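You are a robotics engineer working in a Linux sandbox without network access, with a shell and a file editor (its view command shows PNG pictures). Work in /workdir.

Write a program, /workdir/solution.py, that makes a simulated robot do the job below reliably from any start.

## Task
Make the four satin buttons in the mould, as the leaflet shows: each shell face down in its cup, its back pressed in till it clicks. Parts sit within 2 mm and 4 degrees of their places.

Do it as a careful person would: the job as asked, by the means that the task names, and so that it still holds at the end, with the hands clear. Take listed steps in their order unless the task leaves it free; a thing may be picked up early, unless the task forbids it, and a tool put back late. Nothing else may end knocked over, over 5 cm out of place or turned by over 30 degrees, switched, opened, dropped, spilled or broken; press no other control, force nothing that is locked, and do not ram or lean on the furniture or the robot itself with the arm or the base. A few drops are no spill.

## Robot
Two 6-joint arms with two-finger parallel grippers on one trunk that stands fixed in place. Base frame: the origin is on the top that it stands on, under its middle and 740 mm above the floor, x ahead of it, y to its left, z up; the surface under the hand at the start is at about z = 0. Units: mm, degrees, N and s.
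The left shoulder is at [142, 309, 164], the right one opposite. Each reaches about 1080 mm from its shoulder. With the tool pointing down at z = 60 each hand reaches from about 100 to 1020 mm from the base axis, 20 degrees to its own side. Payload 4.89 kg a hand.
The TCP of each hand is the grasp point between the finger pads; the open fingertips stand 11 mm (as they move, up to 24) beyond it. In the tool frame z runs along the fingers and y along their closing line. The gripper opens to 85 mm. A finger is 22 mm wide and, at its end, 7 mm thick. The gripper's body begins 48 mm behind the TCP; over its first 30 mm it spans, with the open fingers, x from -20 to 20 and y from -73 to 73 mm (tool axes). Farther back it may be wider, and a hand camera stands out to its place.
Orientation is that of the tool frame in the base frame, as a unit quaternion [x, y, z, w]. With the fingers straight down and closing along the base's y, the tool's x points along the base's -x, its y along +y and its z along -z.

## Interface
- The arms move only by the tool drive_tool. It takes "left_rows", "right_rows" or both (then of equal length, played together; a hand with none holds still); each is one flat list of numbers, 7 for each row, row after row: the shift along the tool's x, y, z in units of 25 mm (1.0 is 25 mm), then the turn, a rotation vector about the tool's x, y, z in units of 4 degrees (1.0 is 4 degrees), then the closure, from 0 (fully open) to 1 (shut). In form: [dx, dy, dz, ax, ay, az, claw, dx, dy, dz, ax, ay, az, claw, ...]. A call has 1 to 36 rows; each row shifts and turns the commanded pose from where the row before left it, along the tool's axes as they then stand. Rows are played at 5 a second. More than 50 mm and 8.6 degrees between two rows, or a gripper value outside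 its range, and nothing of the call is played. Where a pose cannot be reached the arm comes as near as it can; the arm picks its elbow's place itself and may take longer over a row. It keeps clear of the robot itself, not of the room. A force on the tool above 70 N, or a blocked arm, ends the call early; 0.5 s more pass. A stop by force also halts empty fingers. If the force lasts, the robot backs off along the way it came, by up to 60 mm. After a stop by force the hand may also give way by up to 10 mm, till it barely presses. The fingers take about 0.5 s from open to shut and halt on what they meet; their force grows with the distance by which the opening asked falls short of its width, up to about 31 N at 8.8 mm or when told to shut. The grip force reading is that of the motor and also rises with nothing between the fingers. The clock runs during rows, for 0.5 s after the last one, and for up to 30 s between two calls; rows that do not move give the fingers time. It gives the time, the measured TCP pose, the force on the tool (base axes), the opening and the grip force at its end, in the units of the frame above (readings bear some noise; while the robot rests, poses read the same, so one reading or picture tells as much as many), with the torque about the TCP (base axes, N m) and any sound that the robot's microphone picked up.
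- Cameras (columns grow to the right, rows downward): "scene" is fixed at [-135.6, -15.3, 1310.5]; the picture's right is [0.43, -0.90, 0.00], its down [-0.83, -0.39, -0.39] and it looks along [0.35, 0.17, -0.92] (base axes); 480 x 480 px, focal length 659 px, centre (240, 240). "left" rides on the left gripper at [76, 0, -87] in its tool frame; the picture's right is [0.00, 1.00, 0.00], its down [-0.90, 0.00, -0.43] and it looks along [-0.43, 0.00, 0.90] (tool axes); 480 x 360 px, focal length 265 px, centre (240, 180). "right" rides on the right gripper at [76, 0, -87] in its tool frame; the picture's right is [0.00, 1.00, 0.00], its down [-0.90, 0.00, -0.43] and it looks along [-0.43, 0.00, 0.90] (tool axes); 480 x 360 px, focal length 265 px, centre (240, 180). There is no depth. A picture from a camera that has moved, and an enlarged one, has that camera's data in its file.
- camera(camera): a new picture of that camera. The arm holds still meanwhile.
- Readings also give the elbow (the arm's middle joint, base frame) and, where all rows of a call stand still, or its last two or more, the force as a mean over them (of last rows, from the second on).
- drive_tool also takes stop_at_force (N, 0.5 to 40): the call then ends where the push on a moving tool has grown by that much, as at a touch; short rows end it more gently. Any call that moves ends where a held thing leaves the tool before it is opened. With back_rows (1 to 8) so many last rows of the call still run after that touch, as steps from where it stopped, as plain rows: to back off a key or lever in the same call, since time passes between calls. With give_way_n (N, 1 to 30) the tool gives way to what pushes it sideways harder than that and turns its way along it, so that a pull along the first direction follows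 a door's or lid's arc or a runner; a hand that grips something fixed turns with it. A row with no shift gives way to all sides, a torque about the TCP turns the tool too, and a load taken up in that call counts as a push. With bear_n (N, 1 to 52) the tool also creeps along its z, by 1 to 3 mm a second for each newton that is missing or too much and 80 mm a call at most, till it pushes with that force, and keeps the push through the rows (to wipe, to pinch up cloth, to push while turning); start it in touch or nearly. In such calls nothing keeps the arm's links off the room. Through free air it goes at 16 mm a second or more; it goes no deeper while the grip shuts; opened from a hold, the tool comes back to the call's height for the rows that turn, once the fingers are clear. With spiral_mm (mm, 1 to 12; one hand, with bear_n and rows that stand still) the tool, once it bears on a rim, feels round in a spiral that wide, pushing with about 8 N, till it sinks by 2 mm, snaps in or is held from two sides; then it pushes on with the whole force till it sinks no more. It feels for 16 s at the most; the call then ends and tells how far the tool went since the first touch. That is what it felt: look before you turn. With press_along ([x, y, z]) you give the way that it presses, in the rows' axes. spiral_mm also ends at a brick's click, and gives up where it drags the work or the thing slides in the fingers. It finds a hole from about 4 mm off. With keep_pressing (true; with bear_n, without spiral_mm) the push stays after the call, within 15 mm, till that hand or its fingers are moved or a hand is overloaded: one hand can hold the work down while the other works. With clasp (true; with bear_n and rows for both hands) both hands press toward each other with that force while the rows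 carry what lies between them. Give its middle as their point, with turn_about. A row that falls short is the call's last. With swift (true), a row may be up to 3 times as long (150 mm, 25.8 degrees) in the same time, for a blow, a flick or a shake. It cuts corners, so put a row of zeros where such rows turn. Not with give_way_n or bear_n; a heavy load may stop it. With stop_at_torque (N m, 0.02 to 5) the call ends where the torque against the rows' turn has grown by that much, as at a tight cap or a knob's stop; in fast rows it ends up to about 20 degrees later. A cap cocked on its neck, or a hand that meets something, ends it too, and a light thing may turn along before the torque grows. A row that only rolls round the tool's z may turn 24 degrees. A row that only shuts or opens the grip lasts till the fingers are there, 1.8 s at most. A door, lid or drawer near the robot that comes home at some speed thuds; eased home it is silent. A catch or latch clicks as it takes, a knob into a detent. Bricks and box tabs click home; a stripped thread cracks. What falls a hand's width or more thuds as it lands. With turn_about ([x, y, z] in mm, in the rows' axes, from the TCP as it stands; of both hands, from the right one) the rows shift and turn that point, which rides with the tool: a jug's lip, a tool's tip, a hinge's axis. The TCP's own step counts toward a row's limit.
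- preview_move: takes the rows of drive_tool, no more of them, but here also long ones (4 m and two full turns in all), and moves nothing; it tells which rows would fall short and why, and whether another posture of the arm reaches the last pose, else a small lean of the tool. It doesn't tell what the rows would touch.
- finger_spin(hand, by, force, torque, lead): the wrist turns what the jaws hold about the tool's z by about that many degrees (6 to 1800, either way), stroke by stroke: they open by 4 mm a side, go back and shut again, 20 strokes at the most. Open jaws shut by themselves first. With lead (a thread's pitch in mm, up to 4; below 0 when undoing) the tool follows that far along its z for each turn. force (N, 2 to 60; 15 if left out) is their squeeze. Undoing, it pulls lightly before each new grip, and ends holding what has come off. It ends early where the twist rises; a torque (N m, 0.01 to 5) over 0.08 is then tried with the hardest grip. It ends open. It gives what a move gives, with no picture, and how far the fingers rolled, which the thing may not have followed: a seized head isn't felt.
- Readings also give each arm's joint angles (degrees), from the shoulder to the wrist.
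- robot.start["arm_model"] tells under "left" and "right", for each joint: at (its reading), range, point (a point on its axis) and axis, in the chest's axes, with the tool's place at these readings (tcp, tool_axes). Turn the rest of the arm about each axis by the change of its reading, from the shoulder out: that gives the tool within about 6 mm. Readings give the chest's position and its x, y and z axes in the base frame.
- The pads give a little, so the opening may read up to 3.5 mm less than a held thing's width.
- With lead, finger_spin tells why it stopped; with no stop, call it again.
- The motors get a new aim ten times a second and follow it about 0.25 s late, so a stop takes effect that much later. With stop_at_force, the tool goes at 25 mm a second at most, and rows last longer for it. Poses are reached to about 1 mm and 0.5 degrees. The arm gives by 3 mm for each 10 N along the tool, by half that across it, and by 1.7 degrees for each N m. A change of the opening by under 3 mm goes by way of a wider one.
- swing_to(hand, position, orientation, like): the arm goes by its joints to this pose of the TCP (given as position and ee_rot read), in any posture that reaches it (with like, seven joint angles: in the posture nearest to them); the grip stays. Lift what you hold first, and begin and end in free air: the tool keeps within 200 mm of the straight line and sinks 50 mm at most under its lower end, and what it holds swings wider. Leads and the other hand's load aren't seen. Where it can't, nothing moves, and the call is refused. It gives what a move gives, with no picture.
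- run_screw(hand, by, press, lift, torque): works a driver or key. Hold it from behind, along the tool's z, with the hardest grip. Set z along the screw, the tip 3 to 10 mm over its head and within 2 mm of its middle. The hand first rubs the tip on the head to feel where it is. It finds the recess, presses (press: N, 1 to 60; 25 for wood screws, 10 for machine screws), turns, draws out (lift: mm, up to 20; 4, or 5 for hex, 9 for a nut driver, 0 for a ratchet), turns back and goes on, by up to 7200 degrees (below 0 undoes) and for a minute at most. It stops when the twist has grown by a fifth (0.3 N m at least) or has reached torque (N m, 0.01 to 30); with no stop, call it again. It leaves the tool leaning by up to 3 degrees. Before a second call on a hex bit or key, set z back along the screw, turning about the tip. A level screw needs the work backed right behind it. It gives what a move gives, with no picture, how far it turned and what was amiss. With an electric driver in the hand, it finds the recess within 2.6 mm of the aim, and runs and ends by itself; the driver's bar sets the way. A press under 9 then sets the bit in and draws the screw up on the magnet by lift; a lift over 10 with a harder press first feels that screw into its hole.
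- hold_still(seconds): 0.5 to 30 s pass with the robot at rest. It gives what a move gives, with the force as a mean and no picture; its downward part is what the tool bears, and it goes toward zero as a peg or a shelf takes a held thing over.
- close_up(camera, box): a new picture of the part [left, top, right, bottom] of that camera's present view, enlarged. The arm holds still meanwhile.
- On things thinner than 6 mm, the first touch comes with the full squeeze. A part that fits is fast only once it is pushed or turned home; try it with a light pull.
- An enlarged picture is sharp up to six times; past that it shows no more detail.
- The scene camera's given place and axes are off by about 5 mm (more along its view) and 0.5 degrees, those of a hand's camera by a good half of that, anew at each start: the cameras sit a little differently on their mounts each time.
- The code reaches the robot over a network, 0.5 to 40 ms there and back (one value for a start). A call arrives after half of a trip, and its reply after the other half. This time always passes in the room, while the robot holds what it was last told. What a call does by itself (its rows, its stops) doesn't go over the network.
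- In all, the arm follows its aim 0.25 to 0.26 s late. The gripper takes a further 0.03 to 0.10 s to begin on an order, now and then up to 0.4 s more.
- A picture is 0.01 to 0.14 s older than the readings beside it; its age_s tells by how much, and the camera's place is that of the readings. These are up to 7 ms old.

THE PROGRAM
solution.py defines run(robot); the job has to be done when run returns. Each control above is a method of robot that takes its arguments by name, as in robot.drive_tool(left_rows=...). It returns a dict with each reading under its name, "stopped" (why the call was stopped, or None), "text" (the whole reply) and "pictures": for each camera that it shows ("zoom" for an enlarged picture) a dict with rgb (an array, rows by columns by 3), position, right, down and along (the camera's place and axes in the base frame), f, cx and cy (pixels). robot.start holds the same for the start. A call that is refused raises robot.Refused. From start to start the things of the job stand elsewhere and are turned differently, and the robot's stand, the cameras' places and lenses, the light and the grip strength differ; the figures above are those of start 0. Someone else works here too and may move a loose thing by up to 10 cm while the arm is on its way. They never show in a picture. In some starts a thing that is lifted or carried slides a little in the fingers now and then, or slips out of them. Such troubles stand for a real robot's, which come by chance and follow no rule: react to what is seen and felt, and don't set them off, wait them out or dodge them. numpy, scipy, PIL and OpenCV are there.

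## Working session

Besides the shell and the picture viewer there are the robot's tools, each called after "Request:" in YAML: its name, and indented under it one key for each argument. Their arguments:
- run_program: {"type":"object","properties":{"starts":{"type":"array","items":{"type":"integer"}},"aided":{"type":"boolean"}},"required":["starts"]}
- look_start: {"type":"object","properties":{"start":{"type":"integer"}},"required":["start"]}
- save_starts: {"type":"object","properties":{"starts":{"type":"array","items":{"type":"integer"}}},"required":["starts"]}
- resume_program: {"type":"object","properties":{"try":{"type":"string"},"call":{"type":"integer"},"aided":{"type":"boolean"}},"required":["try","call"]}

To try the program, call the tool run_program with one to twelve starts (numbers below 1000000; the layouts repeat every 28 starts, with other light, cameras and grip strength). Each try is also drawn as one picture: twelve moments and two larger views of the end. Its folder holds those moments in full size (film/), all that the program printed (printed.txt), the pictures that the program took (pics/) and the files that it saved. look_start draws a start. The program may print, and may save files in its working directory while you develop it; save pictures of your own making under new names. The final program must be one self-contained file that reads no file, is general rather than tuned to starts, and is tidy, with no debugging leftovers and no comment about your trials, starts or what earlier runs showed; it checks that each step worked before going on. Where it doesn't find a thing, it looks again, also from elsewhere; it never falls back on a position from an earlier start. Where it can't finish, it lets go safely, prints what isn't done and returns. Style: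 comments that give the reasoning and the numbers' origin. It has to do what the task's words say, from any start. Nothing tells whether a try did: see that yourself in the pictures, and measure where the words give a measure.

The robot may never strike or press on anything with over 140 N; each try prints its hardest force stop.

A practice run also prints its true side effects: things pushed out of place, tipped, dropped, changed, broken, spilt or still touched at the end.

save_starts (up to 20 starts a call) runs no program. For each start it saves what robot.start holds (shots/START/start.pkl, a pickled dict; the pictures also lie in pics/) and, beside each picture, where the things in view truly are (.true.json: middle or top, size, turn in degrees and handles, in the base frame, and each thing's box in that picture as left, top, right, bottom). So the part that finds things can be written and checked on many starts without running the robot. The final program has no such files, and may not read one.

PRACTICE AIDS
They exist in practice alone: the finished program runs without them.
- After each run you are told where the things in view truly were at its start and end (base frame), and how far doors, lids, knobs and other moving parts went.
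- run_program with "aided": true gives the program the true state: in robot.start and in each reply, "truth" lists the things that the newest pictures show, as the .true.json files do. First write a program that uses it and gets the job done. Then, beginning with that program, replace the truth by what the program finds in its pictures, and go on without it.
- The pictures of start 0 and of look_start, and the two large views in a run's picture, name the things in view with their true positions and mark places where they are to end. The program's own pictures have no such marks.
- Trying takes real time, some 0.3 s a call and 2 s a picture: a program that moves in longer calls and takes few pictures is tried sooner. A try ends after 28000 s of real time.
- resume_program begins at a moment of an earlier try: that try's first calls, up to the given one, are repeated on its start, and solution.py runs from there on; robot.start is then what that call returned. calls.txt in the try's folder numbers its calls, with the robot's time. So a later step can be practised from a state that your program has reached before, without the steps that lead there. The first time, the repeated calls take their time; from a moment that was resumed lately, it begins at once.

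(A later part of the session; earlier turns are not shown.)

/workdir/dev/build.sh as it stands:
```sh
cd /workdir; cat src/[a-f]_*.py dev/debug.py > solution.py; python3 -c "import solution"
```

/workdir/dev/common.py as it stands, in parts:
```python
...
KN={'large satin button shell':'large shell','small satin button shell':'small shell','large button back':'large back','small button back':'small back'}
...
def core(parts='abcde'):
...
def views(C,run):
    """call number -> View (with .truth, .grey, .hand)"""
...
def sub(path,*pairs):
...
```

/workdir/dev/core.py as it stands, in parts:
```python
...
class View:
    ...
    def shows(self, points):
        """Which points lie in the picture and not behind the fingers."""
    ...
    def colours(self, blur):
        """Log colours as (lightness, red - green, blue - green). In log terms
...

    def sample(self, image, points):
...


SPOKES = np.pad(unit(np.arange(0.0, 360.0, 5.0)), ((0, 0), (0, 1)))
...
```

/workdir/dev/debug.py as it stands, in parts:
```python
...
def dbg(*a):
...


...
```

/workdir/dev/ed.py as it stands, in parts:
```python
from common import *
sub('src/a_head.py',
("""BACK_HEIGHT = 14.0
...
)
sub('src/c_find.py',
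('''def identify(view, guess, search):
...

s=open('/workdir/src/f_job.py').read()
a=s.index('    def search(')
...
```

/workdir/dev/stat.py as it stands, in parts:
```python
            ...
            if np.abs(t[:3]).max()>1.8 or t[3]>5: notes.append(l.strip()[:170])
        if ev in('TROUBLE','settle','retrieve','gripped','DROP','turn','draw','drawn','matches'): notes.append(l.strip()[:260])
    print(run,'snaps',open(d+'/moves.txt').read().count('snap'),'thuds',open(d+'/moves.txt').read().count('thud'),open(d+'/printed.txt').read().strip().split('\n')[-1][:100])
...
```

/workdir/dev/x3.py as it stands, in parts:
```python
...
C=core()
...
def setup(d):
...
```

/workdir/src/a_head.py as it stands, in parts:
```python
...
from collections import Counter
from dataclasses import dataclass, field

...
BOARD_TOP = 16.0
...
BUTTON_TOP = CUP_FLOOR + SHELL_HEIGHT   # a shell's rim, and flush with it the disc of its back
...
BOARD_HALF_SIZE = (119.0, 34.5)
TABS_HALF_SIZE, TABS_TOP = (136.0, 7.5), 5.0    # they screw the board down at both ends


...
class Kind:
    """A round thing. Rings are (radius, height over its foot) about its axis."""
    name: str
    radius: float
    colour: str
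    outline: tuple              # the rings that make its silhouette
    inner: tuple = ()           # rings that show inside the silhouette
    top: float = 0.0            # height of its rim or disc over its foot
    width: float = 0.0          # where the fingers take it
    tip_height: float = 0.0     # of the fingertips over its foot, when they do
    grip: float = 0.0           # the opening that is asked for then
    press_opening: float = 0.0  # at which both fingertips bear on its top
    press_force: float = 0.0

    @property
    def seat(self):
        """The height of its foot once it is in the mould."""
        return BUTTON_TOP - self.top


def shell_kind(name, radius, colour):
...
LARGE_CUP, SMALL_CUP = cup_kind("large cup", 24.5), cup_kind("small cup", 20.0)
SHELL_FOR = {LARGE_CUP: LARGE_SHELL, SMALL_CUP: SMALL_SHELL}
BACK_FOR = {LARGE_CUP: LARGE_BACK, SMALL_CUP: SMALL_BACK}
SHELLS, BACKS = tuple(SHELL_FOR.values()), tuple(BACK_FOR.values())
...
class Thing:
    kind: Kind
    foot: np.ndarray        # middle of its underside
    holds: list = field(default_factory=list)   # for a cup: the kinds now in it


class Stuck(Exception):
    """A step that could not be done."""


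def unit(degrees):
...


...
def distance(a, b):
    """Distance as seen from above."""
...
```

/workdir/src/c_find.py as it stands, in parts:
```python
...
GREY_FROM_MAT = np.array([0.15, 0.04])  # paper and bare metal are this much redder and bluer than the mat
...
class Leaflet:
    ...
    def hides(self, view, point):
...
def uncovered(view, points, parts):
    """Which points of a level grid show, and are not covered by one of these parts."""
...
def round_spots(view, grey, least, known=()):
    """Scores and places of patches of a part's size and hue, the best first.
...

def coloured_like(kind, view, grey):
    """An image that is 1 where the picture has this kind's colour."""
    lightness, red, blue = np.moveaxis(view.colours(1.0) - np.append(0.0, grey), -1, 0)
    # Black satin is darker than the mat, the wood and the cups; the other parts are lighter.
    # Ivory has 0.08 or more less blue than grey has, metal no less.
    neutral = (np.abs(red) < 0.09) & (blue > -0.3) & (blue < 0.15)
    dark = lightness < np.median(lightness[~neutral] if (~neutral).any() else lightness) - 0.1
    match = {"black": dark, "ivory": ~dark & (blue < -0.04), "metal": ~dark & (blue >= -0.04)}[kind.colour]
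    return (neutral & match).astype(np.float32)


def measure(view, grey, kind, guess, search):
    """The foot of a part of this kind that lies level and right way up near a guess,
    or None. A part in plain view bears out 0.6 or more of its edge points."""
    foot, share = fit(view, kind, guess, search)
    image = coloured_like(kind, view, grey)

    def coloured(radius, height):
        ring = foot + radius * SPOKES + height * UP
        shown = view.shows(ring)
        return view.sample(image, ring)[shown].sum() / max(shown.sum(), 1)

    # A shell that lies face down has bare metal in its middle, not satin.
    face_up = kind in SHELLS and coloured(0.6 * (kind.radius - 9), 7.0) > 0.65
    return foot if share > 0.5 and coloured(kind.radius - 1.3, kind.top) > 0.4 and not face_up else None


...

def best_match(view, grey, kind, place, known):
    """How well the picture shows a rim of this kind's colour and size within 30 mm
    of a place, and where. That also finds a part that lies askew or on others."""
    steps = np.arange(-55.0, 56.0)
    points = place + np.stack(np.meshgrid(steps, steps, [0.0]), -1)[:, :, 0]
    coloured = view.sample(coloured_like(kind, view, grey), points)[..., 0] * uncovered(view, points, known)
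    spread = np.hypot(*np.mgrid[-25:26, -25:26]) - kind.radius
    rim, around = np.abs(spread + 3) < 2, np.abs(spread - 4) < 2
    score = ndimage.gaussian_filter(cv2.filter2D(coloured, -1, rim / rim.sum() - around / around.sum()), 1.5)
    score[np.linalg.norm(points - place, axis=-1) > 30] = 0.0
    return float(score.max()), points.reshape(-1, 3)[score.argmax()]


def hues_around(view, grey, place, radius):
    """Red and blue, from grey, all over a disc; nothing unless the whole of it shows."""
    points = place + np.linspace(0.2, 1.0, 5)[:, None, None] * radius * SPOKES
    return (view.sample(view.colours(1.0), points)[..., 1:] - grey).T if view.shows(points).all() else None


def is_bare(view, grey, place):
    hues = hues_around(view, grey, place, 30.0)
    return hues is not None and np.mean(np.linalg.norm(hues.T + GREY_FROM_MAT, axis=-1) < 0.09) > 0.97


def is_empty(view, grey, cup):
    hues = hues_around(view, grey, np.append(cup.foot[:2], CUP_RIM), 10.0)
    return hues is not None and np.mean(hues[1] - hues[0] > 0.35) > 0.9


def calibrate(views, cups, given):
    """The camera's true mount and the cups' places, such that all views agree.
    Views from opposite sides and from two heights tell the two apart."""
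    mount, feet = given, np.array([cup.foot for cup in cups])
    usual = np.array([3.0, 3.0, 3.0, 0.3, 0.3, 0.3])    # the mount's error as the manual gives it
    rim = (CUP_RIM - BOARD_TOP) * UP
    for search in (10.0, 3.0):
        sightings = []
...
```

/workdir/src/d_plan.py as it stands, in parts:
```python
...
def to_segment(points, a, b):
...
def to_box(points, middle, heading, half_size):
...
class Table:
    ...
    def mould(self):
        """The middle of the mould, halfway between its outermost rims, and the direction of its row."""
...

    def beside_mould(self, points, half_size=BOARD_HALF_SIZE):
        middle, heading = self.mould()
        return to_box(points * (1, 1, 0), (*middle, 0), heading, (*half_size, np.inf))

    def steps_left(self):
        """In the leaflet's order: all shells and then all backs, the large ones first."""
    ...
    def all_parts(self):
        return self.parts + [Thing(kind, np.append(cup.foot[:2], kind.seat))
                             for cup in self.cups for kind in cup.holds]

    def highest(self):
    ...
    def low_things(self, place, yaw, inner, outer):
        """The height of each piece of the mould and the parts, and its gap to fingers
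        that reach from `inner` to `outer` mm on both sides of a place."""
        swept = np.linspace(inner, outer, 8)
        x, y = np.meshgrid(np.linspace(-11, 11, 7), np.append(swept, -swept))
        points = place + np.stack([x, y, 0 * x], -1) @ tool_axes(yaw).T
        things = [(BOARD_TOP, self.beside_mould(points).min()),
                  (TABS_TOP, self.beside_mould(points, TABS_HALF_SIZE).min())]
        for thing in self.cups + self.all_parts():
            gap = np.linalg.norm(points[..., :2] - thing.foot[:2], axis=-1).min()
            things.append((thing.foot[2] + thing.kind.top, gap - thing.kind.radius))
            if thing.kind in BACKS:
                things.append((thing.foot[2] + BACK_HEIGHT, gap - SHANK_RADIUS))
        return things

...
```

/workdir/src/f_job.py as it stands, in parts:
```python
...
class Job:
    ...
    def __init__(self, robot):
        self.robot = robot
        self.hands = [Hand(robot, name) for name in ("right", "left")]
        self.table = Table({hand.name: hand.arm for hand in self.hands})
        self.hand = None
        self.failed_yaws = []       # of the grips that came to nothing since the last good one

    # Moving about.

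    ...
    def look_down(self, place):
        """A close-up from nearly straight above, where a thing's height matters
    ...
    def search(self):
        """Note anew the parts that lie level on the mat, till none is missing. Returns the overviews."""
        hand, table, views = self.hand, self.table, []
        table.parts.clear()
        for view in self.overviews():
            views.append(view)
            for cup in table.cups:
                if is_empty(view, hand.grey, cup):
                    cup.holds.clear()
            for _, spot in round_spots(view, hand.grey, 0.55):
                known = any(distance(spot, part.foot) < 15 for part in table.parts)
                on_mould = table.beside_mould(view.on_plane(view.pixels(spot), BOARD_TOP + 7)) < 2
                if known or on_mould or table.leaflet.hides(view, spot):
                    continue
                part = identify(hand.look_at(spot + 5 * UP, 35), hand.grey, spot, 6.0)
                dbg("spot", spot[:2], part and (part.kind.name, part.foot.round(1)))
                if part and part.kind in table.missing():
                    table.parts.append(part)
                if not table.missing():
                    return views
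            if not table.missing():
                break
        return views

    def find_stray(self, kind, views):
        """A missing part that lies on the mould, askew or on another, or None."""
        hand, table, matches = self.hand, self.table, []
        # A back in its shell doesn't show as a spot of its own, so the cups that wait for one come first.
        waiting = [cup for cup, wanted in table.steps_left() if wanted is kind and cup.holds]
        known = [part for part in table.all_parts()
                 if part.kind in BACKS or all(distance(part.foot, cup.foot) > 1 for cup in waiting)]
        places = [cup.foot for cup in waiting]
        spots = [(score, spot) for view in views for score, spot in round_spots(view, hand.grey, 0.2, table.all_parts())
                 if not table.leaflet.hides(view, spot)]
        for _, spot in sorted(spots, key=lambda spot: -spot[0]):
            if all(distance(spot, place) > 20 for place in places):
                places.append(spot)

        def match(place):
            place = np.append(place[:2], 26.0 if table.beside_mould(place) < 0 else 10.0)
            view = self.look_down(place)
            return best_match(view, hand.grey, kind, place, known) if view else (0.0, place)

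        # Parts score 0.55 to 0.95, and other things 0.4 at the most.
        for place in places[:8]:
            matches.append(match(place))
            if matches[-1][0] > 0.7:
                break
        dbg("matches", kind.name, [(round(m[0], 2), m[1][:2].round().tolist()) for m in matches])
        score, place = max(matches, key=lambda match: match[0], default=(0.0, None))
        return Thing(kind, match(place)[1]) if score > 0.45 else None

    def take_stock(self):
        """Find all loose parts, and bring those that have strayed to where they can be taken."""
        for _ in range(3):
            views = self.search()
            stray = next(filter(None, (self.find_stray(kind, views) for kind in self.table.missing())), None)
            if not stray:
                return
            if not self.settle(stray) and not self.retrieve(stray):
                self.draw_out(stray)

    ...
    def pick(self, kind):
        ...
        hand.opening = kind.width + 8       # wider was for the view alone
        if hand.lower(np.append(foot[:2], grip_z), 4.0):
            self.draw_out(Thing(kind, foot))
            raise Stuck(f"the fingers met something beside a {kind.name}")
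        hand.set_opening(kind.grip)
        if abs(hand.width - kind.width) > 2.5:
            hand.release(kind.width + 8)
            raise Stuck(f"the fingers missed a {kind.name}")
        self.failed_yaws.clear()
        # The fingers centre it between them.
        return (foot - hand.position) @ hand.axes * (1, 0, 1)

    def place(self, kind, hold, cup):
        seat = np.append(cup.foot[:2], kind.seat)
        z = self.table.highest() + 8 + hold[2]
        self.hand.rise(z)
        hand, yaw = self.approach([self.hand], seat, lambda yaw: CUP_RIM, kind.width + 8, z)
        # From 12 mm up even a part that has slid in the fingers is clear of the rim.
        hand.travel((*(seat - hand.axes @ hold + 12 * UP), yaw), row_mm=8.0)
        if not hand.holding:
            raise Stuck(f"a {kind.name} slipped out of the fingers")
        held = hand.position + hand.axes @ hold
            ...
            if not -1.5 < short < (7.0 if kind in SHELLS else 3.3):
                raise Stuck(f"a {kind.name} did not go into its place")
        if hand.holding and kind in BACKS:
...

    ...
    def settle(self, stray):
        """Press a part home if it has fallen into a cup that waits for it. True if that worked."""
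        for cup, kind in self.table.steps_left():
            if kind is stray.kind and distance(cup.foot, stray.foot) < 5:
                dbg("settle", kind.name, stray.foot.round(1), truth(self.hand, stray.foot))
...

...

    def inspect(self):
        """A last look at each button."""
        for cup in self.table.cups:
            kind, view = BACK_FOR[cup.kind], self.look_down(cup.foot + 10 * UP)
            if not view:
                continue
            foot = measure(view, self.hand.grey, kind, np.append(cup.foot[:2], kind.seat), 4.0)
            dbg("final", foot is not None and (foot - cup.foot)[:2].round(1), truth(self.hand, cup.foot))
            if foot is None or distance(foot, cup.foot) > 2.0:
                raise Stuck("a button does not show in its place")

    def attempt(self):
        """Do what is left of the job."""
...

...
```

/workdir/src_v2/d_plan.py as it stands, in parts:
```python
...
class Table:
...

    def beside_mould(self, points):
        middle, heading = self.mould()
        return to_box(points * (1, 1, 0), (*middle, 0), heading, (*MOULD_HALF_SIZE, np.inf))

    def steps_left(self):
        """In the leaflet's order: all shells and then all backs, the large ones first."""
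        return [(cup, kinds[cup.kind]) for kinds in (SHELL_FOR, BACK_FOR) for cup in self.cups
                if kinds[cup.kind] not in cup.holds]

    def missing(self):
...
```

```bash
cd /workdir/dev; python3 - <<'E'
from common import *
sub('src/a_head.py',
("from dataclasses import dataclass, field","from dataclasses import dataclass, field, replace"),
("SHELL_FOR = {",'TAB = Kind("tab", 11.5, "metal", outline=(), top=5.0)     # two of them screw the board down, at its ends\nSHELL_FOR = {'),
("TABS_HALF_SIZE, TABS_TOP = (136.0, 7.5), 5.0    # they screw the board down at both ends\n",""),
("    holds: list = field(default_factory=list)   # for a cup: the kinds now in it\n",
 "    holds: list = field(default_factory=list)   # for a cup: the kinds now in it\n\n    def seat(self, kind):\n        \"\"\"For a cup: where the foot of a part belongs.\"\"\"\n        return np.append(self.foot[:2], BUTTON_TOP - kind.top)\n"),
('''
    @property
    def seat(self):
        """The height of its foot once it is in the mould."""
        return BUTTON_TOP - self.top
''',''))
sub('src/d_plan.py',
('''    def beside_mould(self, points, half_size=BOARD_HALF_SIZE):
        middle, heading = self.mould()
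        return to_box(points * (1, 1, 0), (*middle, 0), heading, (*half_size, np.inf))
''','''    def beside_mould(self, points):
        middle, heading = self.mould()
        return to_box(points * (1, 1, 0), (*middle, 0), heading, (*BOARD_HALF_SIZE, np.inf))

    def tabs(self):
        middle, heading = self.mould()
        reach = (BOARD_HALF_SIZE[0] + 8) * unit(heading)
        return [Thing(TAB, np.append(middle + end * reach, 0.0)) for end in (-1, 1)]
'''),
('''        return self.parts + [Thing(kind, np.append(cup.foot[:2], kind.seat))
                             for cup in self.cups for kind in cup.holds]
''','''        return self.parts + [Thing(kind, cup.seat(kind)) for cup in self.cups for kind in cup.holds]

    def lookalikes(self, kind):
        """The known things that could pass for a part of this kind. For a back, only a shell's bare middle could."""
        return self.tabs() + [Thing(replace(part.kind, radius=part.kind.radius - 5.5), part.foot)
                              if kind in BACKS and part.kind in SHELLS else part for part in self.all_parts()]
'''),
('''        things = [(BOARD_TOP, self.beside_mould(points).min()),
                  (TABS_TOP, self.beside_mould(points, TABS_HALF_SIZE).min())]
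        for thing in self.cups + self.all_parts():''','''        things = [(BOARD_TOP, self.beside_mould(points).min())]
        for thing in self.cups + self.tabs() + self.all_parts():'''))
s=open('/workdir/src/c_find.py').read()
a=s.index('def best_match'); b=s.index('def is_empty')
s=s[:a]+'''def best_match(view, grey, kind, place, known):
    """How well the picture shows a patch of this kind's colours and size within 30 mm
    of a place, and where. That also finds a part that lies askew or on others.
    Parts score over 0.55, and other things under 0.35."""
    steps = np.arange(-55.0, 56.0)
    points = place + np.stack(np.meshgrid(steps, steps, [0.0]), -1)[:, :, 0]
    image = np.maximum(coloured_like(kind.colour, view, grey), coloured_like("metal", view, grey))
    counted = uncovered(view, points, known).astype(np.float32)
    coloured = view.sample(image, points)[..., 0] * counted
    spread = np.hypot(*np.mgrid[-25:26, -25:26]) - kind.radius
    disc, ring = (shape / shape.sum() for shape in (spread < -1, np.abs(spread - 4) < 2))
    # Up to half of the part may lie over or under a known thing.
    filled = cv2.filter2D(coloured, -1, disc) / np.maximum(cv2.filter2D(counted, -1, disc), 0.5)
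    score = ndimage.gaussian_filter(filled - cv2.filter2D(coloured, -1, ring), 1.5)
    score[np.linalg.norm(points - place, axis=-1) > 30] = 0.0
    return float(score.max()), points[score >= score.max() - 0.05].mean(axis=0)


def hues_around(view, grey, place, radius):
    """Red and blue, from grey, all over a disc; nothing unless the whole of it shows."""
    points = place + np.linspace(0.2, 1.0, 5)[:, None, None] * radius * SPOKES
    return (view.sample(view.colours(1.0), points)[..., 1:] - grey).T if view.shows(points).all() else None


def is_bare(view, grey, place):
    hues = hues_around(view, grey, place, 30.0)
    return hues is not None and np.mean(np.linalg.norm(hues.T + GREY_FROM_MAT, axis=-1) < 0.09) > 0.97


def is_on_mat(view, grey, place):
    """Whether the mat shows on at least one side; the things on the side table have wood all round."""
    hues = view.sample(view.colours(1.0), place + 24 * SPOKES)[:, 1:] - grey
    return np.mean(np.linalg.norm(hues + GREY_FROM_MAT, axis=-1) < 0.09) > 0.2


'''+s[b:]
open('/workdir/src/c_find.py','w').write(s)
sub('src/c_find.py',
('''def coloured_like(kind, view, grey):
    """An image that is 1 where the picture has this kind's colour."""''','''def coloured_like(colour, view, grey):
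    """An image that is 1 where the picture has this colour."""'''),
('}[kind.colour]','}[colour]'),
('image = coloured_like(kind, view, grey)','image = coloured_like(kind.colour, view, grey)'))
s=open('/workdir/src/f_job.py').read()
a=s.index('    def find_stray'); b=s.index('    def take_stock')
s=s[:a]+'''    def find_stray(self, kind, views):
        """A missing part that lies on the mould, askew or on another, or None."""
        hand, table = self.hand, self.table
        # A back in its shell doesn't show as a spot of its own.
        waiting = [cup for cup, wanted in table.steps_left() if wanted is kind and cup.holds]
        for cup in waiting:
            view = self.look_down(cup.seat(kind))
            foot = view and measure(view, hand.grey, kind, cup.seat(kind), 4.0)
            if foot is not None:
                return Thing(kind, foot)

        # It can only have fallen beside the way that it was carried; what lies farther off is something else.
        middle = np.append(table.mould()[0], 0.0)
        spots = [(score, spot) for view in views for score, spot in round_spots(view, hand.grey, 0.2, table.lookalikes(None))
                 if not table.leaflet.hides(view, spot)
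                 and min([table.beside_mould(spot)] + [to_segment(spot, at, middle) for at in self.taken_from]) < 90]
        places = []
        for place in [spot for _, spot in sorted(spots, key=lambda spot: -spot[0])[:12]] + [cup.foot for cup in waiting]:
            if all(distance(place, other) > 20 for other in places):
                places.append(place)

        def match(place):
            place = np.append(place[:2], 26.0 if table.beside_mould(place) < 0 else 10.0)
            view = self.look_down(place)
            found = best_match(view, hand.grey, kind, place, table.lookalikes(kind)) if view else (0.0, place)
            dbg("match", kind.name, round(found[0], 2), found[1][:2].round().tolist())
            return found

        for score, place in map(match, places):
            if score > 0.45:
                return Thing(kind, match(place)[1])
        return None

'''+s[b:]
open('/workdir/src/f_job.py','w').write(s)
sub('src/f_job.py',
("        self.failed_yaws = []       # of the grips that came to nothing since the last good one\n",
 "        self.failed_yaws = []       # of the grips that came to nothing since the last good one\n        self.taken_from = []        # where parts were picked up\n"),
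("                if known or on_mould or table.leaflet.hides(view, spot):","                if known or on_mould or table.leaflet.hides(view, spot) or not is_on_mat(view, hand.grey, spot):"),
("        self.failed_yaws.clear()\n        # The fingers centre","        self.failed_yaws.clear()\n        self.taken_from.append(foot)\n        # The fingers centre"),
("        seat = np.append(cup.foot[:2], kind.seat)\n        z =","        seat = cup.seat(kind)\n        z ="),
("                seat = np.append(cup.foot[:2], kind.seat)\n","                seat = cup.seat(kind)\n"),
("np.append(cup.foot[:2], kind.seat), 4.0)","cup.seat(kind), 4.0)"),
('''                raise Stuck(f"a {kind.name} did not go into its place")''','''                cup.holds.clear()       # what is in the cup has to be looked at anew
                raise Stuck(f"a {kind.name} did not go into its place")'''),
('''                raise Stuck("a button does not show in its place")''','''                cup.holds.remove(kind)
                raise Stuck("a button does not show in its place")'''),
("distance(cup.foot, stray.foot) < 5:","distance(cup.foot, stray.foot) < 7:"),
)
E
grep -n "\.seat\b[^(]" ../src/*.py; grep -n "kind.seat\|TABS" ../src/*.py drops.py debug.py
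sed -i 's/k\.seat/(C.BUTTON_TOP-k.top)/' x3.py
cat > x4.py <<'E'
from x3 import *
rows=[]
for d in data:
    v,kind,T,st=setup(d)
    place=np.append(d['place'],0)
    far_=T.beside_mould(place)>100
    place[2]=26 if T.beside_mould(place)<0 else 10
    b=C.best_match(v,d['grey'],kind,place,T.lookalikes(kind))
    near=[t for t in st if C.distance(t['centre'],place)<28]; far=[t for t in st if C.distance(t['centre'],place)<55]
    if near: t=near[0]; rows.append((1,d['run'],d['n'],kind.name,t['tilt'],t['centre'][2],round(b[0],2),round(C.distance(b[1],t['centre']),1)))
    elif not far: rows.append((0,d['run'],d['n'],kind.name,far_,place.round().tolist(),round(b[0],2),0))
for r in sorted(set([r for r in rows if r[0] and r[5]!=33]),key=lambda r:r[6])[:12]: print(r[1:])
print('neg',len([r for r in rows if not r[0]]))
for r in sorted([r for r in rows if not r[0] and not r[4]],key=lambda r:-r[6])[:6]: print(r[1:])
for r in sorted([r for r in rows if not r[0] and r[4]],key=lambda r:-r[6])[:40:2]: print(r[1:])
E
python3 x4.py
```

```text
('032_start91', 1167, 'large back', 58, 17.0, 0.57, 3.8)
('032_start91', 1009, 'large back', 58, 17.0, 0.57, 3.5)
('032_start91', 1095, 'large back', 58, 17.0, 0.58, 3.7)
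('032_start91', 661, 'small shell', 15, 31.0, 0.58, 1.0)
('032_start91', 938, 'large back', 58, 17.0, 0.58, 3.8)
('032_start86', 169, 'large shell', 60, 18.0, 0.59, 1.8)
('032_start86', 451, 'large shell', 60, 18.0, 0.59, 1.6)
('032_start86', 248, 'large shell', 60, 18.0, 0.6, 2.1)
('032_start86', 331, 'large shell', 60, 18.0, 0.6, 1.8)
('032_start84', 347, 'small shell', 12, 25.0, 0.61, 0.0)
('032_start86', 384, 'large shell', 60, 18.0, 0.61, 1.9)
('032_start83', 346, 'small shell', 56, 13.0, 0.65, 0.6)
neg 265
('032_start83', 1333, 'small back', np.False_, [310.0, -15.0, 26.0], 0.17, 0)
('032_start83', 2099, 'small back', np.False_, [310.0, -15.0, 26.0], 0.16, 0)
('032_start86', 337, 'large shell', np.False_, [312.0, -54.0, 10.0], 0.16, 0)
('032_start86', 337, 'large shell', np.False_, [312.0, -54.0, 10.0], 0.16, 0)
('032_start86', 387, 'large shell', np.False_, [313.0, -54.0, 10.0], 0.16, 0)
('032_start86', 387, 'large shell', np.False_, [313.0, -54.0, 10.0], 0.16, 0)
('032_start91', 215, 'large shell', np.True_, [479.0, -312.0, 10.0], 0.83, 0)
('032_start83', 1445, 'small back', np.True_, [376.0, 564.0, 10.0], 0.7, 0)
('032_start83', 1972, 'small back', np.True_, [375.0, 562.0, 10.0], 0.7, 0)
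('032_start83', 1656, 'small back', np.True_, [372.0, 567.0, 10.0], 0.69, 0)
('032_start84', 995, 'small back', np.True_, [378.0, 615.0, 10.0], 0.66, 0)
('032_start83', 1984, 'small back', np.True_, [376.0, 601.0, 10.0], 0.6, 0)
('032_start88', 447, 'small shell', np.True_, [373.0, 603.0, 10.0], 0.54, 0)
('032_start83', 1874, 'small back', np.True_, [377.0, 603.0, 10.0], 0.52, 0)
('032_start83', 1559, 'small back', np.True_, [378.0, 607.0, 10.0], 0.5, 0)
('032_start88', 308, 'small shell', np.True_, [374.0, 565.0, 10.0], 0.5, 0)
('032_start86', 198, 'large shell', np.True_, [-3.0, 47.0, 10.0], 0.42, 0)
('032_start86', 289, 'large shell', np.True_, [4.0, 45.0, 10.0], 0.39, 0)
('031_start88', 157, 'large shell', np.True_, [3.0, 78.0, 10.0], 0.28, 0)
('032_start91', 1109, 'large back', np.True_, [27.0, 50.0, 10.0], 0.25, 0)
('032_start91', 950, 'large back', np.True_, [5.0, 68.0, 10.0], 0.24, 0)
('032_start86', 264, 'large shell', np.True_, [2.0, 82.0, 10.0], 0.23, 0)
('032_start88', 456, 'small shell', np.True_, [28.0, -32.0, 10.0], 0.19, 0)
('032_start86', 403, 'large shell', np.True_, [39.0, 1.0, 10.0], 0.15, 0)
('032_start86', 403, 'large shell', np.True_, [39.0, 1.0, 10.0], 0.15, 0)
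('031_start84', 181, 'large shell', np.True_, [-1.0, 83.0, 10.0], 0.13, 0)
```

```bash
cd /workdir/dev; python3 - <<'E'
from common import *
sub('src/f_job.py',
('''        # It can only have fallen beside the way that it was carried; what lies farther off is something else.
        middle = np.append(table.mould()[0], 0.0)
        spots = [(score, spot) for view in views for score, spot in round_spots(view, hand.grey, 0.2, table.lookalikes(None))
                 if not table.leaflet.hides(view, spot)
                 and min([table.beside_mould(spot)] + [to_segment(spot, at, middle) for at in self.taken_from]) < 90]
        places = []
        for place in [spot for _, spot in sorted(spots, key=lambda spot: -spot[0])[:12]] + [cup.foot for cup in waiting]:
''','''        def likely(view, spot):
            # It can only have fallen near the way that it was carried; what lies farther off is something else.
            on_way = any(to_segment(spot[:2], at[:2], table.mould()[0]) < 90 for at in self.taken_from)
            return table.beside_mould(spot) < 90 or on_way and is_on_mat(view, hand.grey, spot)

        known = table.tabs() + table.all_parts()
        spots = sorted(((score, spot) for view in views for score, spot in round_spots(view, hand.grey, 0.2, known)
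                        if likely(view, spot) and not table.leaflet.hides(view, spot)), key=lambda spot: -spot[0])
        places = []
        for place in [spot for _, spot in spots[:12]] + [cup.foot for cup in waiting]:
'''))
E
cat > x6.py <<'E'
from common import *
C=core()
pos=[];neg=[]
for d in sorted(glob.glob('/workdir/runs/0[23]*')):
    run=os.path.basename(d)
    if not os.path.exists(d+'/views.pkl'): continue
    vs=views(C,run); seen=0
    for n,v in vs.items():
        if v.grey is None or v.gripper[0][2]<300 or v.picture['f']>300 or not v.truth: continue
        seen+=1
        if seen>6: break
        for s,spot in C.round_spots(v,v.grey,0.55):
            hues=v.sample(v.colours(1.0),spot+24*C.SPOKES)[:,1:]-v.grey
            sh=np.mean(np.linalg.norm(hues+C.GREY_FROM_MAT,axis=-1)<0.09)
            t=[t for t in v.truth if t['name'] in KN and C.distance(t['centre'],spot)<15]
            if t and t[0]['centre'][2]<8: pos.append((round(sh,2),round(s,2),run,n,spot[:2].tolist()))
            elif spot[1]>480 and not t: neg.append((round(sh,2),round(s,2),run,n,spot[:2].tolist()))
print(len(pos),sorted(pos)[:8]); print(len(neg),sorted(neg)[::-1][:8])
E
python3 x6.py
```

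```text
777 [(np.float64(0.61), np.float32(0.85), '031_start84', 108, [366.0, 244.0]), (np.float64(0.62), np.float32(0.83), '023_start75', 28, [310.0, 336.0]), (np.float64(0.64), np.float32(0.86), '031_start84', 28, [366.0, 244.0]), (np.float64(0.71), np.float32(0.85), '028_start84', 28, [366.0, 244.0]), (np.float64(0.72), np.float32(0.83), '027_start75', 28, [310.0, 338.0]), (np.float64(0.74), np.float32(0.61), '030_start92', 28, [202.0, 460.0]), (np.float64(0.74), np.float32(0.85), '029_start84', 28, [366.0, 244.0]), (np.float64(0.74), np.float32(0.86), '020_start75', 28, [310.0, 338.0])]
72 [(np.float64(1.0), np.float32(0.69), '032_start84', 77, [100.0, 516.0]), (np.float64(1.0), np.float32(0.69), '028_start85', 69, [118.0, 522.0]), (np.float64(1.0), np.float32(0.6), '029_start85', 68, [106.0, 518.0]), (np.float64(0.94), np.float32(0.56), '031_start85', 72, [56.0, 522.0]), (np.float64(0.92), np.float32(0.61), '031_start84', 74, [98.0, 514.0]), (np.float64(0.53), np.float32(0.58), '029_start84', 73, [128.0, 546.0]), (np.float64(0.51), np.float32(0.62), '023_start79', 28, [142.0, 488.0]), (np.float64(0.51), np.float32(0.61), '030_start92', 28, [448.0, 498.0])]
```

```bash
cd /workdir; sed -i 's/axis=-1) < 0.09) > 0.2$/axis=-1) < 0.09) > 0.3/' src/c_find.py; grep -n "0.09) > " src/c_find.py; sed -i "s/'drawn','matches'/'drawn','matches','match'/" dev/stat.py; cat src/[a-f]_*.py dev/debug.py dev/drops.py > solution.py; python3 -c "import solution"
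```

```text
185:    return hues is not None and np.mean(np.linalg.norm(hues.T + GREY_FROM_MAT, axis=-1) < 0.09) > 0.97
191:    return np.mean(np.linalg.norm(hues + GREY_FROM_MAT, axis=-1) < 0.09) > 0.3
```

Request:
run_program:
  starts: [83,84,86,87,88,91]
  aided: true

```text
start 83: the program ran to its end; ended at 610 s after 684 calls; force stops 0; side effects: none; picture: runs/033_start83/film.png
truly, at the start (base frame, mm): large satin button shell middle [406.0, 290.0, 6.0], turned -3.0 degrees; large satin button shell middle [106.0, 63.0, 6.0], turned 34.0 degrees; small satin button shell middle [409.0, 55.0, 6.0], turned 16.0 degrees; small satin button shell middle [257.0, 244.0, 6.0], turned 84.0 degrees; large button back middle [108.0, -65.0, 7.0], turned -27.0 degrees; large button back middle [141.0, 129.0, 7.0], turned 176.0 degrees; small button back middle [390.0, -55.0, 7.0], turned 137.0 degrees; small button back middle [230.0, 142.0, 7.0], turned -157.0 degrees; leaflet middle [553.0, 52.0, 133.0], turned -88.0 degrees; cloth weight middle [480.0, -365.0, 15.0], turned 90.0 degrees; flap template middle [300.0, -245.0, 11.0], turned -178.0 degrees; gold cuff button middle [595.0, 585.0, 6.0], turned 90.0 degrees; cloth weight middle [480.0, -440.0, 15.0], turned 90.0 degrees; black ostrich plume middle [526.0, 622.0, 6.0], turned 179.0 degrees; collar template middle [315.0, -350.0, 11.0], turned 2.0 degrees; black ostrich plume middle [448.0, 622.0, 6.0], turned -178.0 degrees
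truly, at the end (base frame, mm): large satin button shell middle [310.0, 96.0, 24.0], turned -4.0 degrees; large satin button shell middle [310.0, 160.0, 24.0], turned 39.0 degrees; small satin button shell middle [310.0, 38.0, 24.0], turned 11.0 degrees; small satin button shell middle [310.0, -16.0, 24.0], turned 84.0 degrees; large button back middle [310.0, 96.0, 32.0], turned -15.0 degrees; large button back middle [310.0, 160.0, 32.0], turned 174.0 degrees; small button back middle [310.0, 38.0, 32.0], turned 135.0 degrees; small button back middle [310.0, -16.0, 32.0], turned -163.0 degrees; leaflet middle [553.0, 52.0, 133.0], turned -88.0 degrees
Trouble: drop
Trouble: drop
Trouble: drop
Trouble: drop
Trouble: drop
Trouble: drop
Trouble: drop
Trouble: drop
Four buttons are made.

start 84: the program ran to its end; ended at 836 s after 979 calls; force stops 0; side effects: none; picture: runs/033_start84/film.png
truly, at the start (base frame, mm): large satin button shell middle [95.0, 177.0, 6.0], turned -109.0 degrees; small satin button shell middle [225.0, -16.0, 6.0], turned -20.0 degrees; small satin button shell middle [366.0, 242.0, 6.0], turned -96.0 degrees; large button back middle [161.0, 54.0, 7.0], turned -24.0 degrees; large button back middle [354.0, 349.0, 7.0], turned -138.0 degrees; small button back middle [228.0, 164.0, 7.0], turned -77.0 degrees; small button back middle [237.0, 39.0, 7.0], turned -41.0 degrees; black ostrich plume middle [448.0, 672.0, 6.0], turned -178.0 degrees; white ostrich plume middle [378.0, 672.0, 6.0], turned 177.0 degrees; black ostrich plume middle [526.0, 672.0, 6.0], turned 179.0 degrees; gold cuff button middle [595.0, 635.0, 6.0], turned 90.0 degrees; leaflet middle [522.0, 208.0, 133.0], turned -93.0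 degrees; flap template middle [300.0, -195.0, 11.0], turned -178.0 degrees; cloth weight middle [480.0, -315.0, 15.0], turned 90.0 degrees
truly, at the end (base frame, mm): large satin button shell middle [310.0, 146.0, 24.0], turned -108.0 degrees; large satin button shell middle [310.0, 210.0, 24.0], turned 34.0 degrees; small satin button shell middle [310.0, 88.0, 24.0], turned -20.0 degrees; small satin button shell middle [310.0, 34.0, 24.0], turned -143.0 degrees; large button back middle [310.0, 210.0, 32.0], turned -21.0 degrees; large button back middle [310.0, 146.0, 32.0], turned -135.0 degrees; small button back middle [310.0, 34.0, 32.0], turned -76.0 degrees; small button back middle [310.0, 88.0, 32.0], turned -39.0 degrees; leaflet middle [522.0, 208.0, 133.0], turned -93.0 degrees
Trouble: a large shell is no longer where it was
Trouble: drop
Trouble: drop
Trouble: drop
Trouble: drop
Trouble: drop
Trouble: drop
Trouble: drop
Trouble: drop
Four buttons are made.

start 86: the program ran to its end; ended at 778 s after 859 calls; force stops 0; side effects: none; picture: runs/033_start86/film.png
truly, at the start (base frame, mm): large satin button shell middle [180.0, 139.0, 6.0], turned 28.0 degrees; large satin button shell middle [386.0, -130.0, 6.0], turned 169.0 degrees; small satin button shell middle [371.0, 70.0, 6.0], turned -4.0 degrees; small satin button shell middle [407.0, 358.0, 6.0], turned 36.0 degrees; large button back middle [326.0, -140.0, 7.0], turned -159.0 degrees; large button back middle [375.0, 3.0, 7.0], turned 162.0 degrees; small button back middle [100.0, -9.0, 7.0], turned 85.0 degrees; small button back middle [302.0, 245.0, 7.0], turned -62.0 degrees; leaflet middle [547.0, 106.0, 133.0], turned -93.0 degrees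; cloth weight middle [480.0, -365.0, 15.0], turned 90.0 degrees; gold cuff button middle [595.0, 585.0, 6.0], turned 90.0 degrees; cloth weight middle [480.0, -440.0, 15.0], turned 90.0 degrees; black ostrich plume middle [526.0, 622.0, 6.0], turned 179.0 degrees; flap template middle [300.0, -245.0, 11.0], turned -178.0 degrees; collar template middle [315.0, -350.0, 11.0], turned 2.0 degrees
truly, at the end (base frame, mm): large satin button shell middle [310.0, 96.0, 24.0], turned 19.0 degrees; large satin button shell middle [310.0, 160.0, 24.0], turned 169.0 degrees; small satin button shell middle [310.0, 38.0, 24.0], turned 45.0 degrees; small satin button shell middle [310.0, -16.0, 24.0], turned 32.0 degrees; large button back middle [310.0, 160.0, 32.0], turned -159.0 degrees; large button back middle [310.0, 96.0, 32.0], turned 162.0 degrees; small button back middle [310.0, 38.0, 32.0], turned 88.0 degrees; small button back middle [310.0, -16.0, 32.0], turned -72.0 degrees; leaflet middle [547.0, 106.0, 133.0], turned -93.0 degrees
Trouble: drop
Trouble: drop
Trouble: drop
Trouble: drop
Trouble: drop
Trouble: drop
Trouble: drop
Trouble: drop
Trouble: drop
Trouble: a button does not show in its place
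Four buttons are made.

start 87: the program ran to its end; ended at 809 s after 903 calls; force stops 0; side effects: none; picture: runs/033_start87/film.png
truly, at the start (base frame, mm): large satin button shell middle [146.0, 91.0, 6.0], turned -70.0 degrees; large satin button shell middle [229.0, -108.0, 6.0], turned 34.0 degrees; small satin button shell middle [247.0, 196.0, 6.0], turned 39.0 degrees; small satin button shell middle [102.0, -8.0, 6.0], turned -84.0 degrees; large button back middle [436.0, -182.0, 7.0], turned 5.0 degrees; large button back middle [376.0, 39.0, 7.0], turned -136.0 degrees; small button back middle [388.0, -103.0, 7.0], turned 134.0 degrees; small button back middle [275.0, 284.0, 7.0], turned -175.0 degrees; leaflet middle [562.0, 135.0, 133.0], turned -79.0 degrees; cloth weight middle [480.0, -365.0, 15.0], turned 90.0 degrees; flap template middle [300.0, -245.0, 11.0], turned -178.0 degrees; gold cuff button middle [595.0, 585.0, 6.0], turned 90.0 degrees; cloth weight middle [480.0, -440.0, 15.0], turned 90.0 degrees; collar template middle [315.0, -350.0, 11.0], turned 2.0 degrees
truly, at the end (base frame, mm): large satin button shell middle [310.0, 96.0, 24.0], turned -62.0 degrees; large satin button shell middle [310.0, 160.0, 24.0], turned 31.0 degrees; small satin button shell middle [310.0, -16.0, 24.0], turned 36.0 degrees; small satin button shell middle [311.0, 37.0, 25.0], turned -90.0 degrees; large button back middle [310.0, 96.0, 32.0], turned 13.0 degrees; large button back middle [310.0, 160.0, 32.0], turned -134.0 degrees; small button back middle [468.0, 2.0, 7.0], turned 48.0 degrees; small button back middle [275.0, 284.0, 7.0], turned -175.0 degrees; leaflet middle [562.0, 135.0, 133.0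], turned -79.0 degrees
Trouble: drop
Trouble: drop
Trouble: drop
Trouble: drop
Trouble: drop
Trouble: drop
Trouble: drop
Trouble: the fingers met something beside a small back
Trouble: a small back is no longer where it was
Trouble: the fingers met something beside a small back
Trouble: the fingers met something beside a small back
Trouble: a small back is no longer where it was
Not done, because a small back is no longer where it was. Still to go in: small back, small back.

start 88: the program ran to its end; ended at 695 s after 777 calls; force stops 0; side effects: none; picture: runs/033_start88/film.png
truly, at the start (base frame, mm): large satin button shell middle [256.0, 276.0, 6.0], turned 40.0 degrees; large satin button shell middle [119.0, 146.0, 6.0], turned 164.0 degrees; small satin button shell middle [71.0, 211.0, 6.0], turned -121.0 degrees; small satin button shell middle [265.0, -138.0, 6.0], turned -159.0 degrees; large button back middle [126.0, 21.0, 7.0], turned 88.0 degrees; large button back middle [389.0, 294.0, 7.0], turned -58.0 degrees; small button back middle [393.0, -106.0, 7.0], turned 173.0 degrees; small button back middle [226.0, -59.0, 7.0], turned 130.0 degrees; leaflet middle [545.0, -21.0, 133.0], turned -90.0 degrees; black ostrich plume middle [448.0, 622.0, 6.0], turned -178.0 degrees; black ostrich plume middle [526.0, 622.0, 6.0], turned 179.0 degrees; white ostrich plume middle [378.0, 622.0, 6.0], turned 177.0 degrees; gold cuff button middle [595.0, 585.0, 6.0], turned 90.0 degrees; flap template middle [300.0, -245.0, 11.0], turned -178.0 degrees
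truly, at the end (base frame, mm): large satin button shell middle [310.0, 96.0, 24.0], turned 36.0 degrees; large satin button shell middle [310.0, 160.0, 24.0], turned 170.0 degrees; small satin button shell middle [310.0, -16.0, 24.0], turned -121.0 degrees; small satin button shell middle [310.0, 38.0, 24.0], turned -159.0 degrees; large button back middle [310.0, 96.0, 32.0], turned 102.0 degrees; large button back middle [310.0, 160.0, 32.0], turned -45.0 degrees; small button back middle [310.0, 38.0, 32.0], turned 173.0 degrees; small button back middle [310.0, -16.0, 32.0], turned 140.0 degrees; leaflet middle [545.0, -21.0, 133.0], turned -90.0 degrees
Trouble: a large shell is no longer where it was
Trouble: drop
Trouble: drop
Trouble: drop
Trouble: drop
Trouble: drop
Trouble: drop
Trouble: drop
Trouble: the fingers met something beside a small back
Trouble: drop
Four buttons are made.

start 91: the program ran to its end; ended at 558 s after 649 calls; force stops 0; side effects: none; picture: runs/033_start91/film.png
truly, at the start (base frame, mm): large satin button shell middle [166.0, 150.0, 6.0], turned 42.0 degrees; small satin button shell middle [352.0, 320.0, 6.0], turned -73.0 degrees; small satin button shell middle [372.0, -52.0, 6.0], turned 135.0 degrees; large button back middle [206.0, 70.0, 7.0], turned 93.0 degrees; large button back middle [215.0, 217.0, 7.0], turned 77.0 degrees; small button back middle [209.0, -5.0, 7.0], turned 166.0 degrees; small button back middle [291.0, -90.0, 7.0], turned 138.0 degrees; leaflet middle [536.0, 142.0, 133.0], turned -91.0 degrees; black ostrich plume middle [448.0, 672.0, 6.0], turned -178.0 degrees; white ostrich plume middle [378.0, 672.0, 6.0], turned 177.0 degrees; black ostrich plume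 middle [526.0, 672.0, 6.0], turned 179.0 degrees; gold cuff button middle [595.0, 635.0, 6.0], turned 90.0 degrees; flap template middle [300.0, -195.0, 11.0], turned -178.0 degrees
truly, at the end (base frame, mm): large satin button shell middle [310.0, 146.0, 24.0], turned 46.0 degrees; large satin button shell middle [310.0, 210.0, 24.0], turned -174.0 degrees; small satin button shell middle [310.0, 34.0, 24.0], turned -78.0 degrees; small satin button shell middle [310.0, 88.0, 24.0], turned 133.0 degrees; large button back middle [310.0, 210.0, 32.0], turned 97.0 degrees; large button back middle [310.0, 146.0, 32.0], turned 76.0 degrees; small button back middle [310.0, 88.0, 32.0], turned 163.0 degrees; small button back middle [310.0, 34.0, 32.0], turned 130.0 degrees; leaflet middle [536.0, 142.0, 133.0], turned -91.0 degrees
Trouble: drop
Trouble: drop
Trouble: drop
Trouble: drop
Trouble: drop
Trouble: drop
Trouble: drop
Trouble: drop
Four buttons are made.
```

```bash
cd /workdir; grep -v -E "spot|approach" runs/033_start87/log.txt | tail -42 | cut -c1-330; echo; grep -v -E "spot|approach" runs/033_start86/log.txt | tail -22 | cut -c1-330
```

```text
[642]  placed [ 0.5 -0.1] [('large shell', [310.0, 160.0, 24.0], 0), ('largen back', [310.0, 160.0, 32.0], 0)]
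[642] pick large back [225.  119.5   0. ]
[645]  seen ('large back', array([225.3, 119. ,   0. ])) [('largen back', [225.0, 119.0, 7.0], 0)]
[647]  seen ('large back', array([225.3, 119.1,   0. ])) [('largen back', [225.0, 119.0, 7.0], 0)]
[659] DROP large back path [([0.0, -0.0, 36.0], 2)]
[660] TROUBLE drop [310.1  95.7 122.9 155.3] 0.0 [('large shell', [310.0, 92.0, 25.0], 8), ('large shell', [310.0, 160.0, 24.0], 0), ('small shell', [310.0, -16.0, 24.0], 0), ('small shell', [311.0, 37.0, 25.0], 6), ('largen back', [310.0, 96.0, 36.0], 2), ('largen back', [310.0, 160.0, 32.0], 0)]
[695] settle large back [310.1  96.5  25. ] [('large shell', [310.0, 92.0, 25.0], 8), ('largen back', [310.0, 96.0, 36.0], 2)]
[703]  flat large back 2.9 True 4.3
[704]  flat large back 0.8 True -0.1
[705]  flat large back 0.2 True 2.7
[707]  placed [-0.2 -0.3] [('large shell', [310.0, 96.0, 24.0], 0), ('largen back', [310.0, 96.0, 32.0], 0)]
[720] pick small back [ 387.3 -102.5    0. ]
[723]  seen ('small back', array([ 387.3, -103. ,    0. ])) [('smalln back', [388.0, -103.0, 7.0], 0)]
[725]  seen ('small back', array([ 387.6, -103.2,    0. ])) [('smalln back', [388.0, -103.0, 7.0], 0)]
[737] DROP small back path [([72.0, -64.0, 7.0], 180)]
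[738] TROUBLE drop [310.3  37.3 122.9  87.1] 0.0 [('large shell', [310.0, 96.0, 24.0], 0), ('large shell', [310.0, 160.0, 24.0], 0), ('small shell', [310.0, -16.0, 24.0], 0), ('small shell', [311.0, 37.0, 25.0], 6), ('largen back', [310.0, 96.0, 32.0], 0), ('largen back', [310.0, 160.0, 32.0], 0), ('smalln back', [382.0, -26.0, 
[751] pick small back [384.3 -21.9   0. ]
[754]  seen ('small back', array([382.4, -21.4,   0. ])) [('smalln back', [382.0, -26.0, 7.0], 180)]
[756]  seen ('small back', array([382.3, -20.3,   0. ])) [('smalln back', [382.0, -26.0, 7.0], 180)]
[760] draw small back [382.3 -20.3   0. ] [('smalln back', [382.0, -26.0, 7.0], 180)]
[778]  drawn [417. -23.  75.] [('smalln back', [417.0, -26.0, 7.0], 180)]
[779] TROUBLE the fingers met something beside a small back [417.2 -22.6  74.9  65.9] 0.0 [('large shell', [310.0, 96.0, 24.0], 0), ('small shell', [310.0, -16.0, 24.0], 0), ('small shell', [311.0, 37.0, 25.0], 6), ('largen back', [310.0, 96.0, 32.0], 0), ('smalln back', [417.0, -26.0, 7.0], 180)]
[791] pick small back [419.5 -21.9   0. ]
[794]  seen ('small back', array([418.5, -21.6,   0. ])) [('smalln back', [417.0, -26.0, 7.0], 180)]
[796]  seen None [('smalln back', [417.0, -26.0, 7.0], 180)]
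[797] TROUBLE a small back is no longer where it was [419.3 -20.8  46.2  69.7] 26.2 [('large shell', [310.0, 96.0, 24.0], 0), ('small shell', [310.0, -16.0, 24.0], 0), ('small shell', [311.0, 37.0, 25.0], 6), ('largen back', [310.0, 96.0, 32.0], 0), ('smalln back', [417.0, -26.0, 7.0], 180)]
[807] pick small back [419.7 -21.7   0. ]
[810]  seen ('small back', array([418.5, -22.1,   0. ])) [('smalln back', [417.0, -26.0, 7.0], 180)]
[812]  seen ('small back', array([419.7, -20.5,   0. ])) [('smalln back', [417.0, -26.0, 7.0], 180)]
[816] draw small back [419.7 -20.5   0. ] [('smalln back', [417.0, -26.0, 7.0], 180)]
[835]  drawn [454. -20.  76.] [('smalln back', [450.0, -26.0, 7.0], 180)]
[836] TROUBLE the fingers met something beside a small back [454.  -19.7  75.9  45.6] 0.2 [('large shell', [310.0, 96.0, 24.0], 0), ('small shell', [310.0, -16.0, 24.0], 0), ('small shell', [311.0, 37.0, 25.0], 6), ('largen back', [310.0, 96.0, 32.0], 0), ('smalln back', [450.0, -26.0, 7.0], 180)]
[849] pick small back [453.8 -22.    0. ]
[852]  seen ('small back', array([454.1, -23.2,   0. ])) [('smalln back', [450.0, -26.0, 7.0], 180)]
[854]  seen ('small back', array([454.7, -22.3,   0. ])) [('smalln back', [450.0, -26.0, 7.0], 180)]
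[859] draw small back [454.7 -22.3   0. ] [('smalln back', [450.0, -26.0, 7.0], 180)]
[878]  drawn [472.   8.  77.] [('smalln back', [468.0, 2.0, 7.0], 180)]
[879] TROUBLE the fingers met something beside a small back [472.4   8.3  76.6  19.6] 0.0 [('large shell', [310.0, 96.0, 24.0], 0), ('small shell', [310.0, -16.0, 24.0], 0), ('small shell', [311.0, 37.0, 25.0], 6), ('largen back', [310.0, 96.0, 32.0], 0), ('smalln back', [468.0, 2.0, 7.0], 180)]
[894] pick small back [471.7   6.6   0. ]
[897]  seen ('small back', array([472.8,   2.1,   0. ])) [('smalln back', [468.0, 2.0, 7.0], 180)]
[899]  seen None [('smalln back', [468.0, 2.0, 7.0], 180)]
[900] TROUBLE a small back is no longer where it was [474.3   3.   47.2   9.1] 26.1 [('large shell', [310.0, 96.0, 24.0], 0), ('small shell', [310.0, -16.0, 24.0], 0), ('small shell', [311.0, 37.0, 25.0], 6), ('largen back', [310.0, 96.0, 32.0], 0), ('smalln back', [468.0, 2.0, 7.0], 180)]

[718] match small back 0.67 [306.0, 71.0]
[721] retrieve small back [305.9  71.4  26. ] [('large shell', [310.0, 96.0, 24.0], 0), ('largen back', [310.0, 96.0, 32.0], 0), ('smalln back', [305.0, 67.0, 29.0], 47)]
[730]  gripped 12.0 30.4
[750]  set down [225.04706516  74.29786962   0.        ] [('smalln back', [224.0, 70.0, 7.0], 0)]
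[759] pick small back [223.5  70.    0. ]
[762]  seen ('small back', array([223.7,  69.7,   0. ])) [('smalln back', [224.0, 70.0, 7.0], 0)]
[764]  seen ('small back', array([223.8,  69.9,   0. ])) [('smalln back', [224.0, 70.0, 7.0], 0)]
[775]  hold [-0.3 -0.  29.4] w 11.8 ('true', [0.2, -0.1, 0.4], 0)
[782]  down [ 0.2 -0.1  0.1] True 11.8
[783]  pressed [ 0.2  0.1 -1.2] True
[791]  flat small back -0.0 True 3.3
[793]  placed [-0.3  0. ] [('small shell', [310.0, -16.0, 24.0], 0), ('smalln back', [310.0, -16.0, 32.0], 0)]
[796] final [-0.3 -0.9] [('large shell', [310.0, 160.0, 24.0], 0), ('largen back', [310.0, 160.0, 32.0], 0)]
[799] final [0.8 2.1] [('large shell', [311.0, 99.0, 25.0], 7), ('largen back', [311.0, 98.0, 33.0], 7)]
[800] TROUBLE a button does not show in its place [306.7 140.7 108.4  92.3] 17.5 [('large shell', [311.0, 99.0, 25.0], 7), ('large shell', [310.0, 160.0, 24.0], 0), ('small shell', [310.0, 38.0, 24.0], 0), ('small shell', [310.0, -16.0, 24.0], 0), ('largen back', [310.0, 160.0, 32.0], 0), ('largen back', [311.0, 98.0, 33.0], 7),
[831] settle large back [311.   98.3  25. ] [('large shell', [311.0, 99.0, 25.0], 7), ('largen back', [311.0, 98.0, 33.0], 7)]
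[839]  flat large back -0.0 True 3.7
[841]  placed [0.3 0.4] [('large shell', [310.0, 96.0, 24.0], 0), ('largen back', [310.0, 96.0, 32.0], 0)]
[848] final [ 0.1 -0.8] [('large shell', [310.0, 160.0, 24.0], 0), ('largen back', [310.0, 160.0, 32.0], 0)]
[851] final [-0.2 -0.2] [('large shell', [310.0, 96.0, 24.0], 0), ('largen back', [310.0, 96.0, 32.0], 0)]
[854] final [-0.6 -0.2] [('small shell', [310.0, 38.0, 24.0], 0), ('smalln back', [310.0, 38.0, 32.0], 0)]
[857] final [-0.2 -0.2] [('small shell', [310.0, -16.0, 24.0], 0), ('smalln back', [310.0, -16.0, 32.0], 0)]
```

```bash
cd /workdir/dev; python3 - <<'E'
from common import *
s=open('/workdir/src/f_job.py').read()
a=s.index('    def inspect'); b=s.index('    def attempt')
s=s[:a]+'''    def inspect(self):
        """Work on one cup may have stirred the next, so each button is felt and looked at once more."""
        for cup in self.table.cups:
            kind = cup.holds.pop()
            if not self.settle(Thing(kind, cup.seat(kind))):
                raise Stuck("a button does not sit in its cup")

'''+s[b:]
open('/workdir/src/f_job.py','w').write(s)
E
cd ..; sh dev/build.sh
```

```text
(no output)
```

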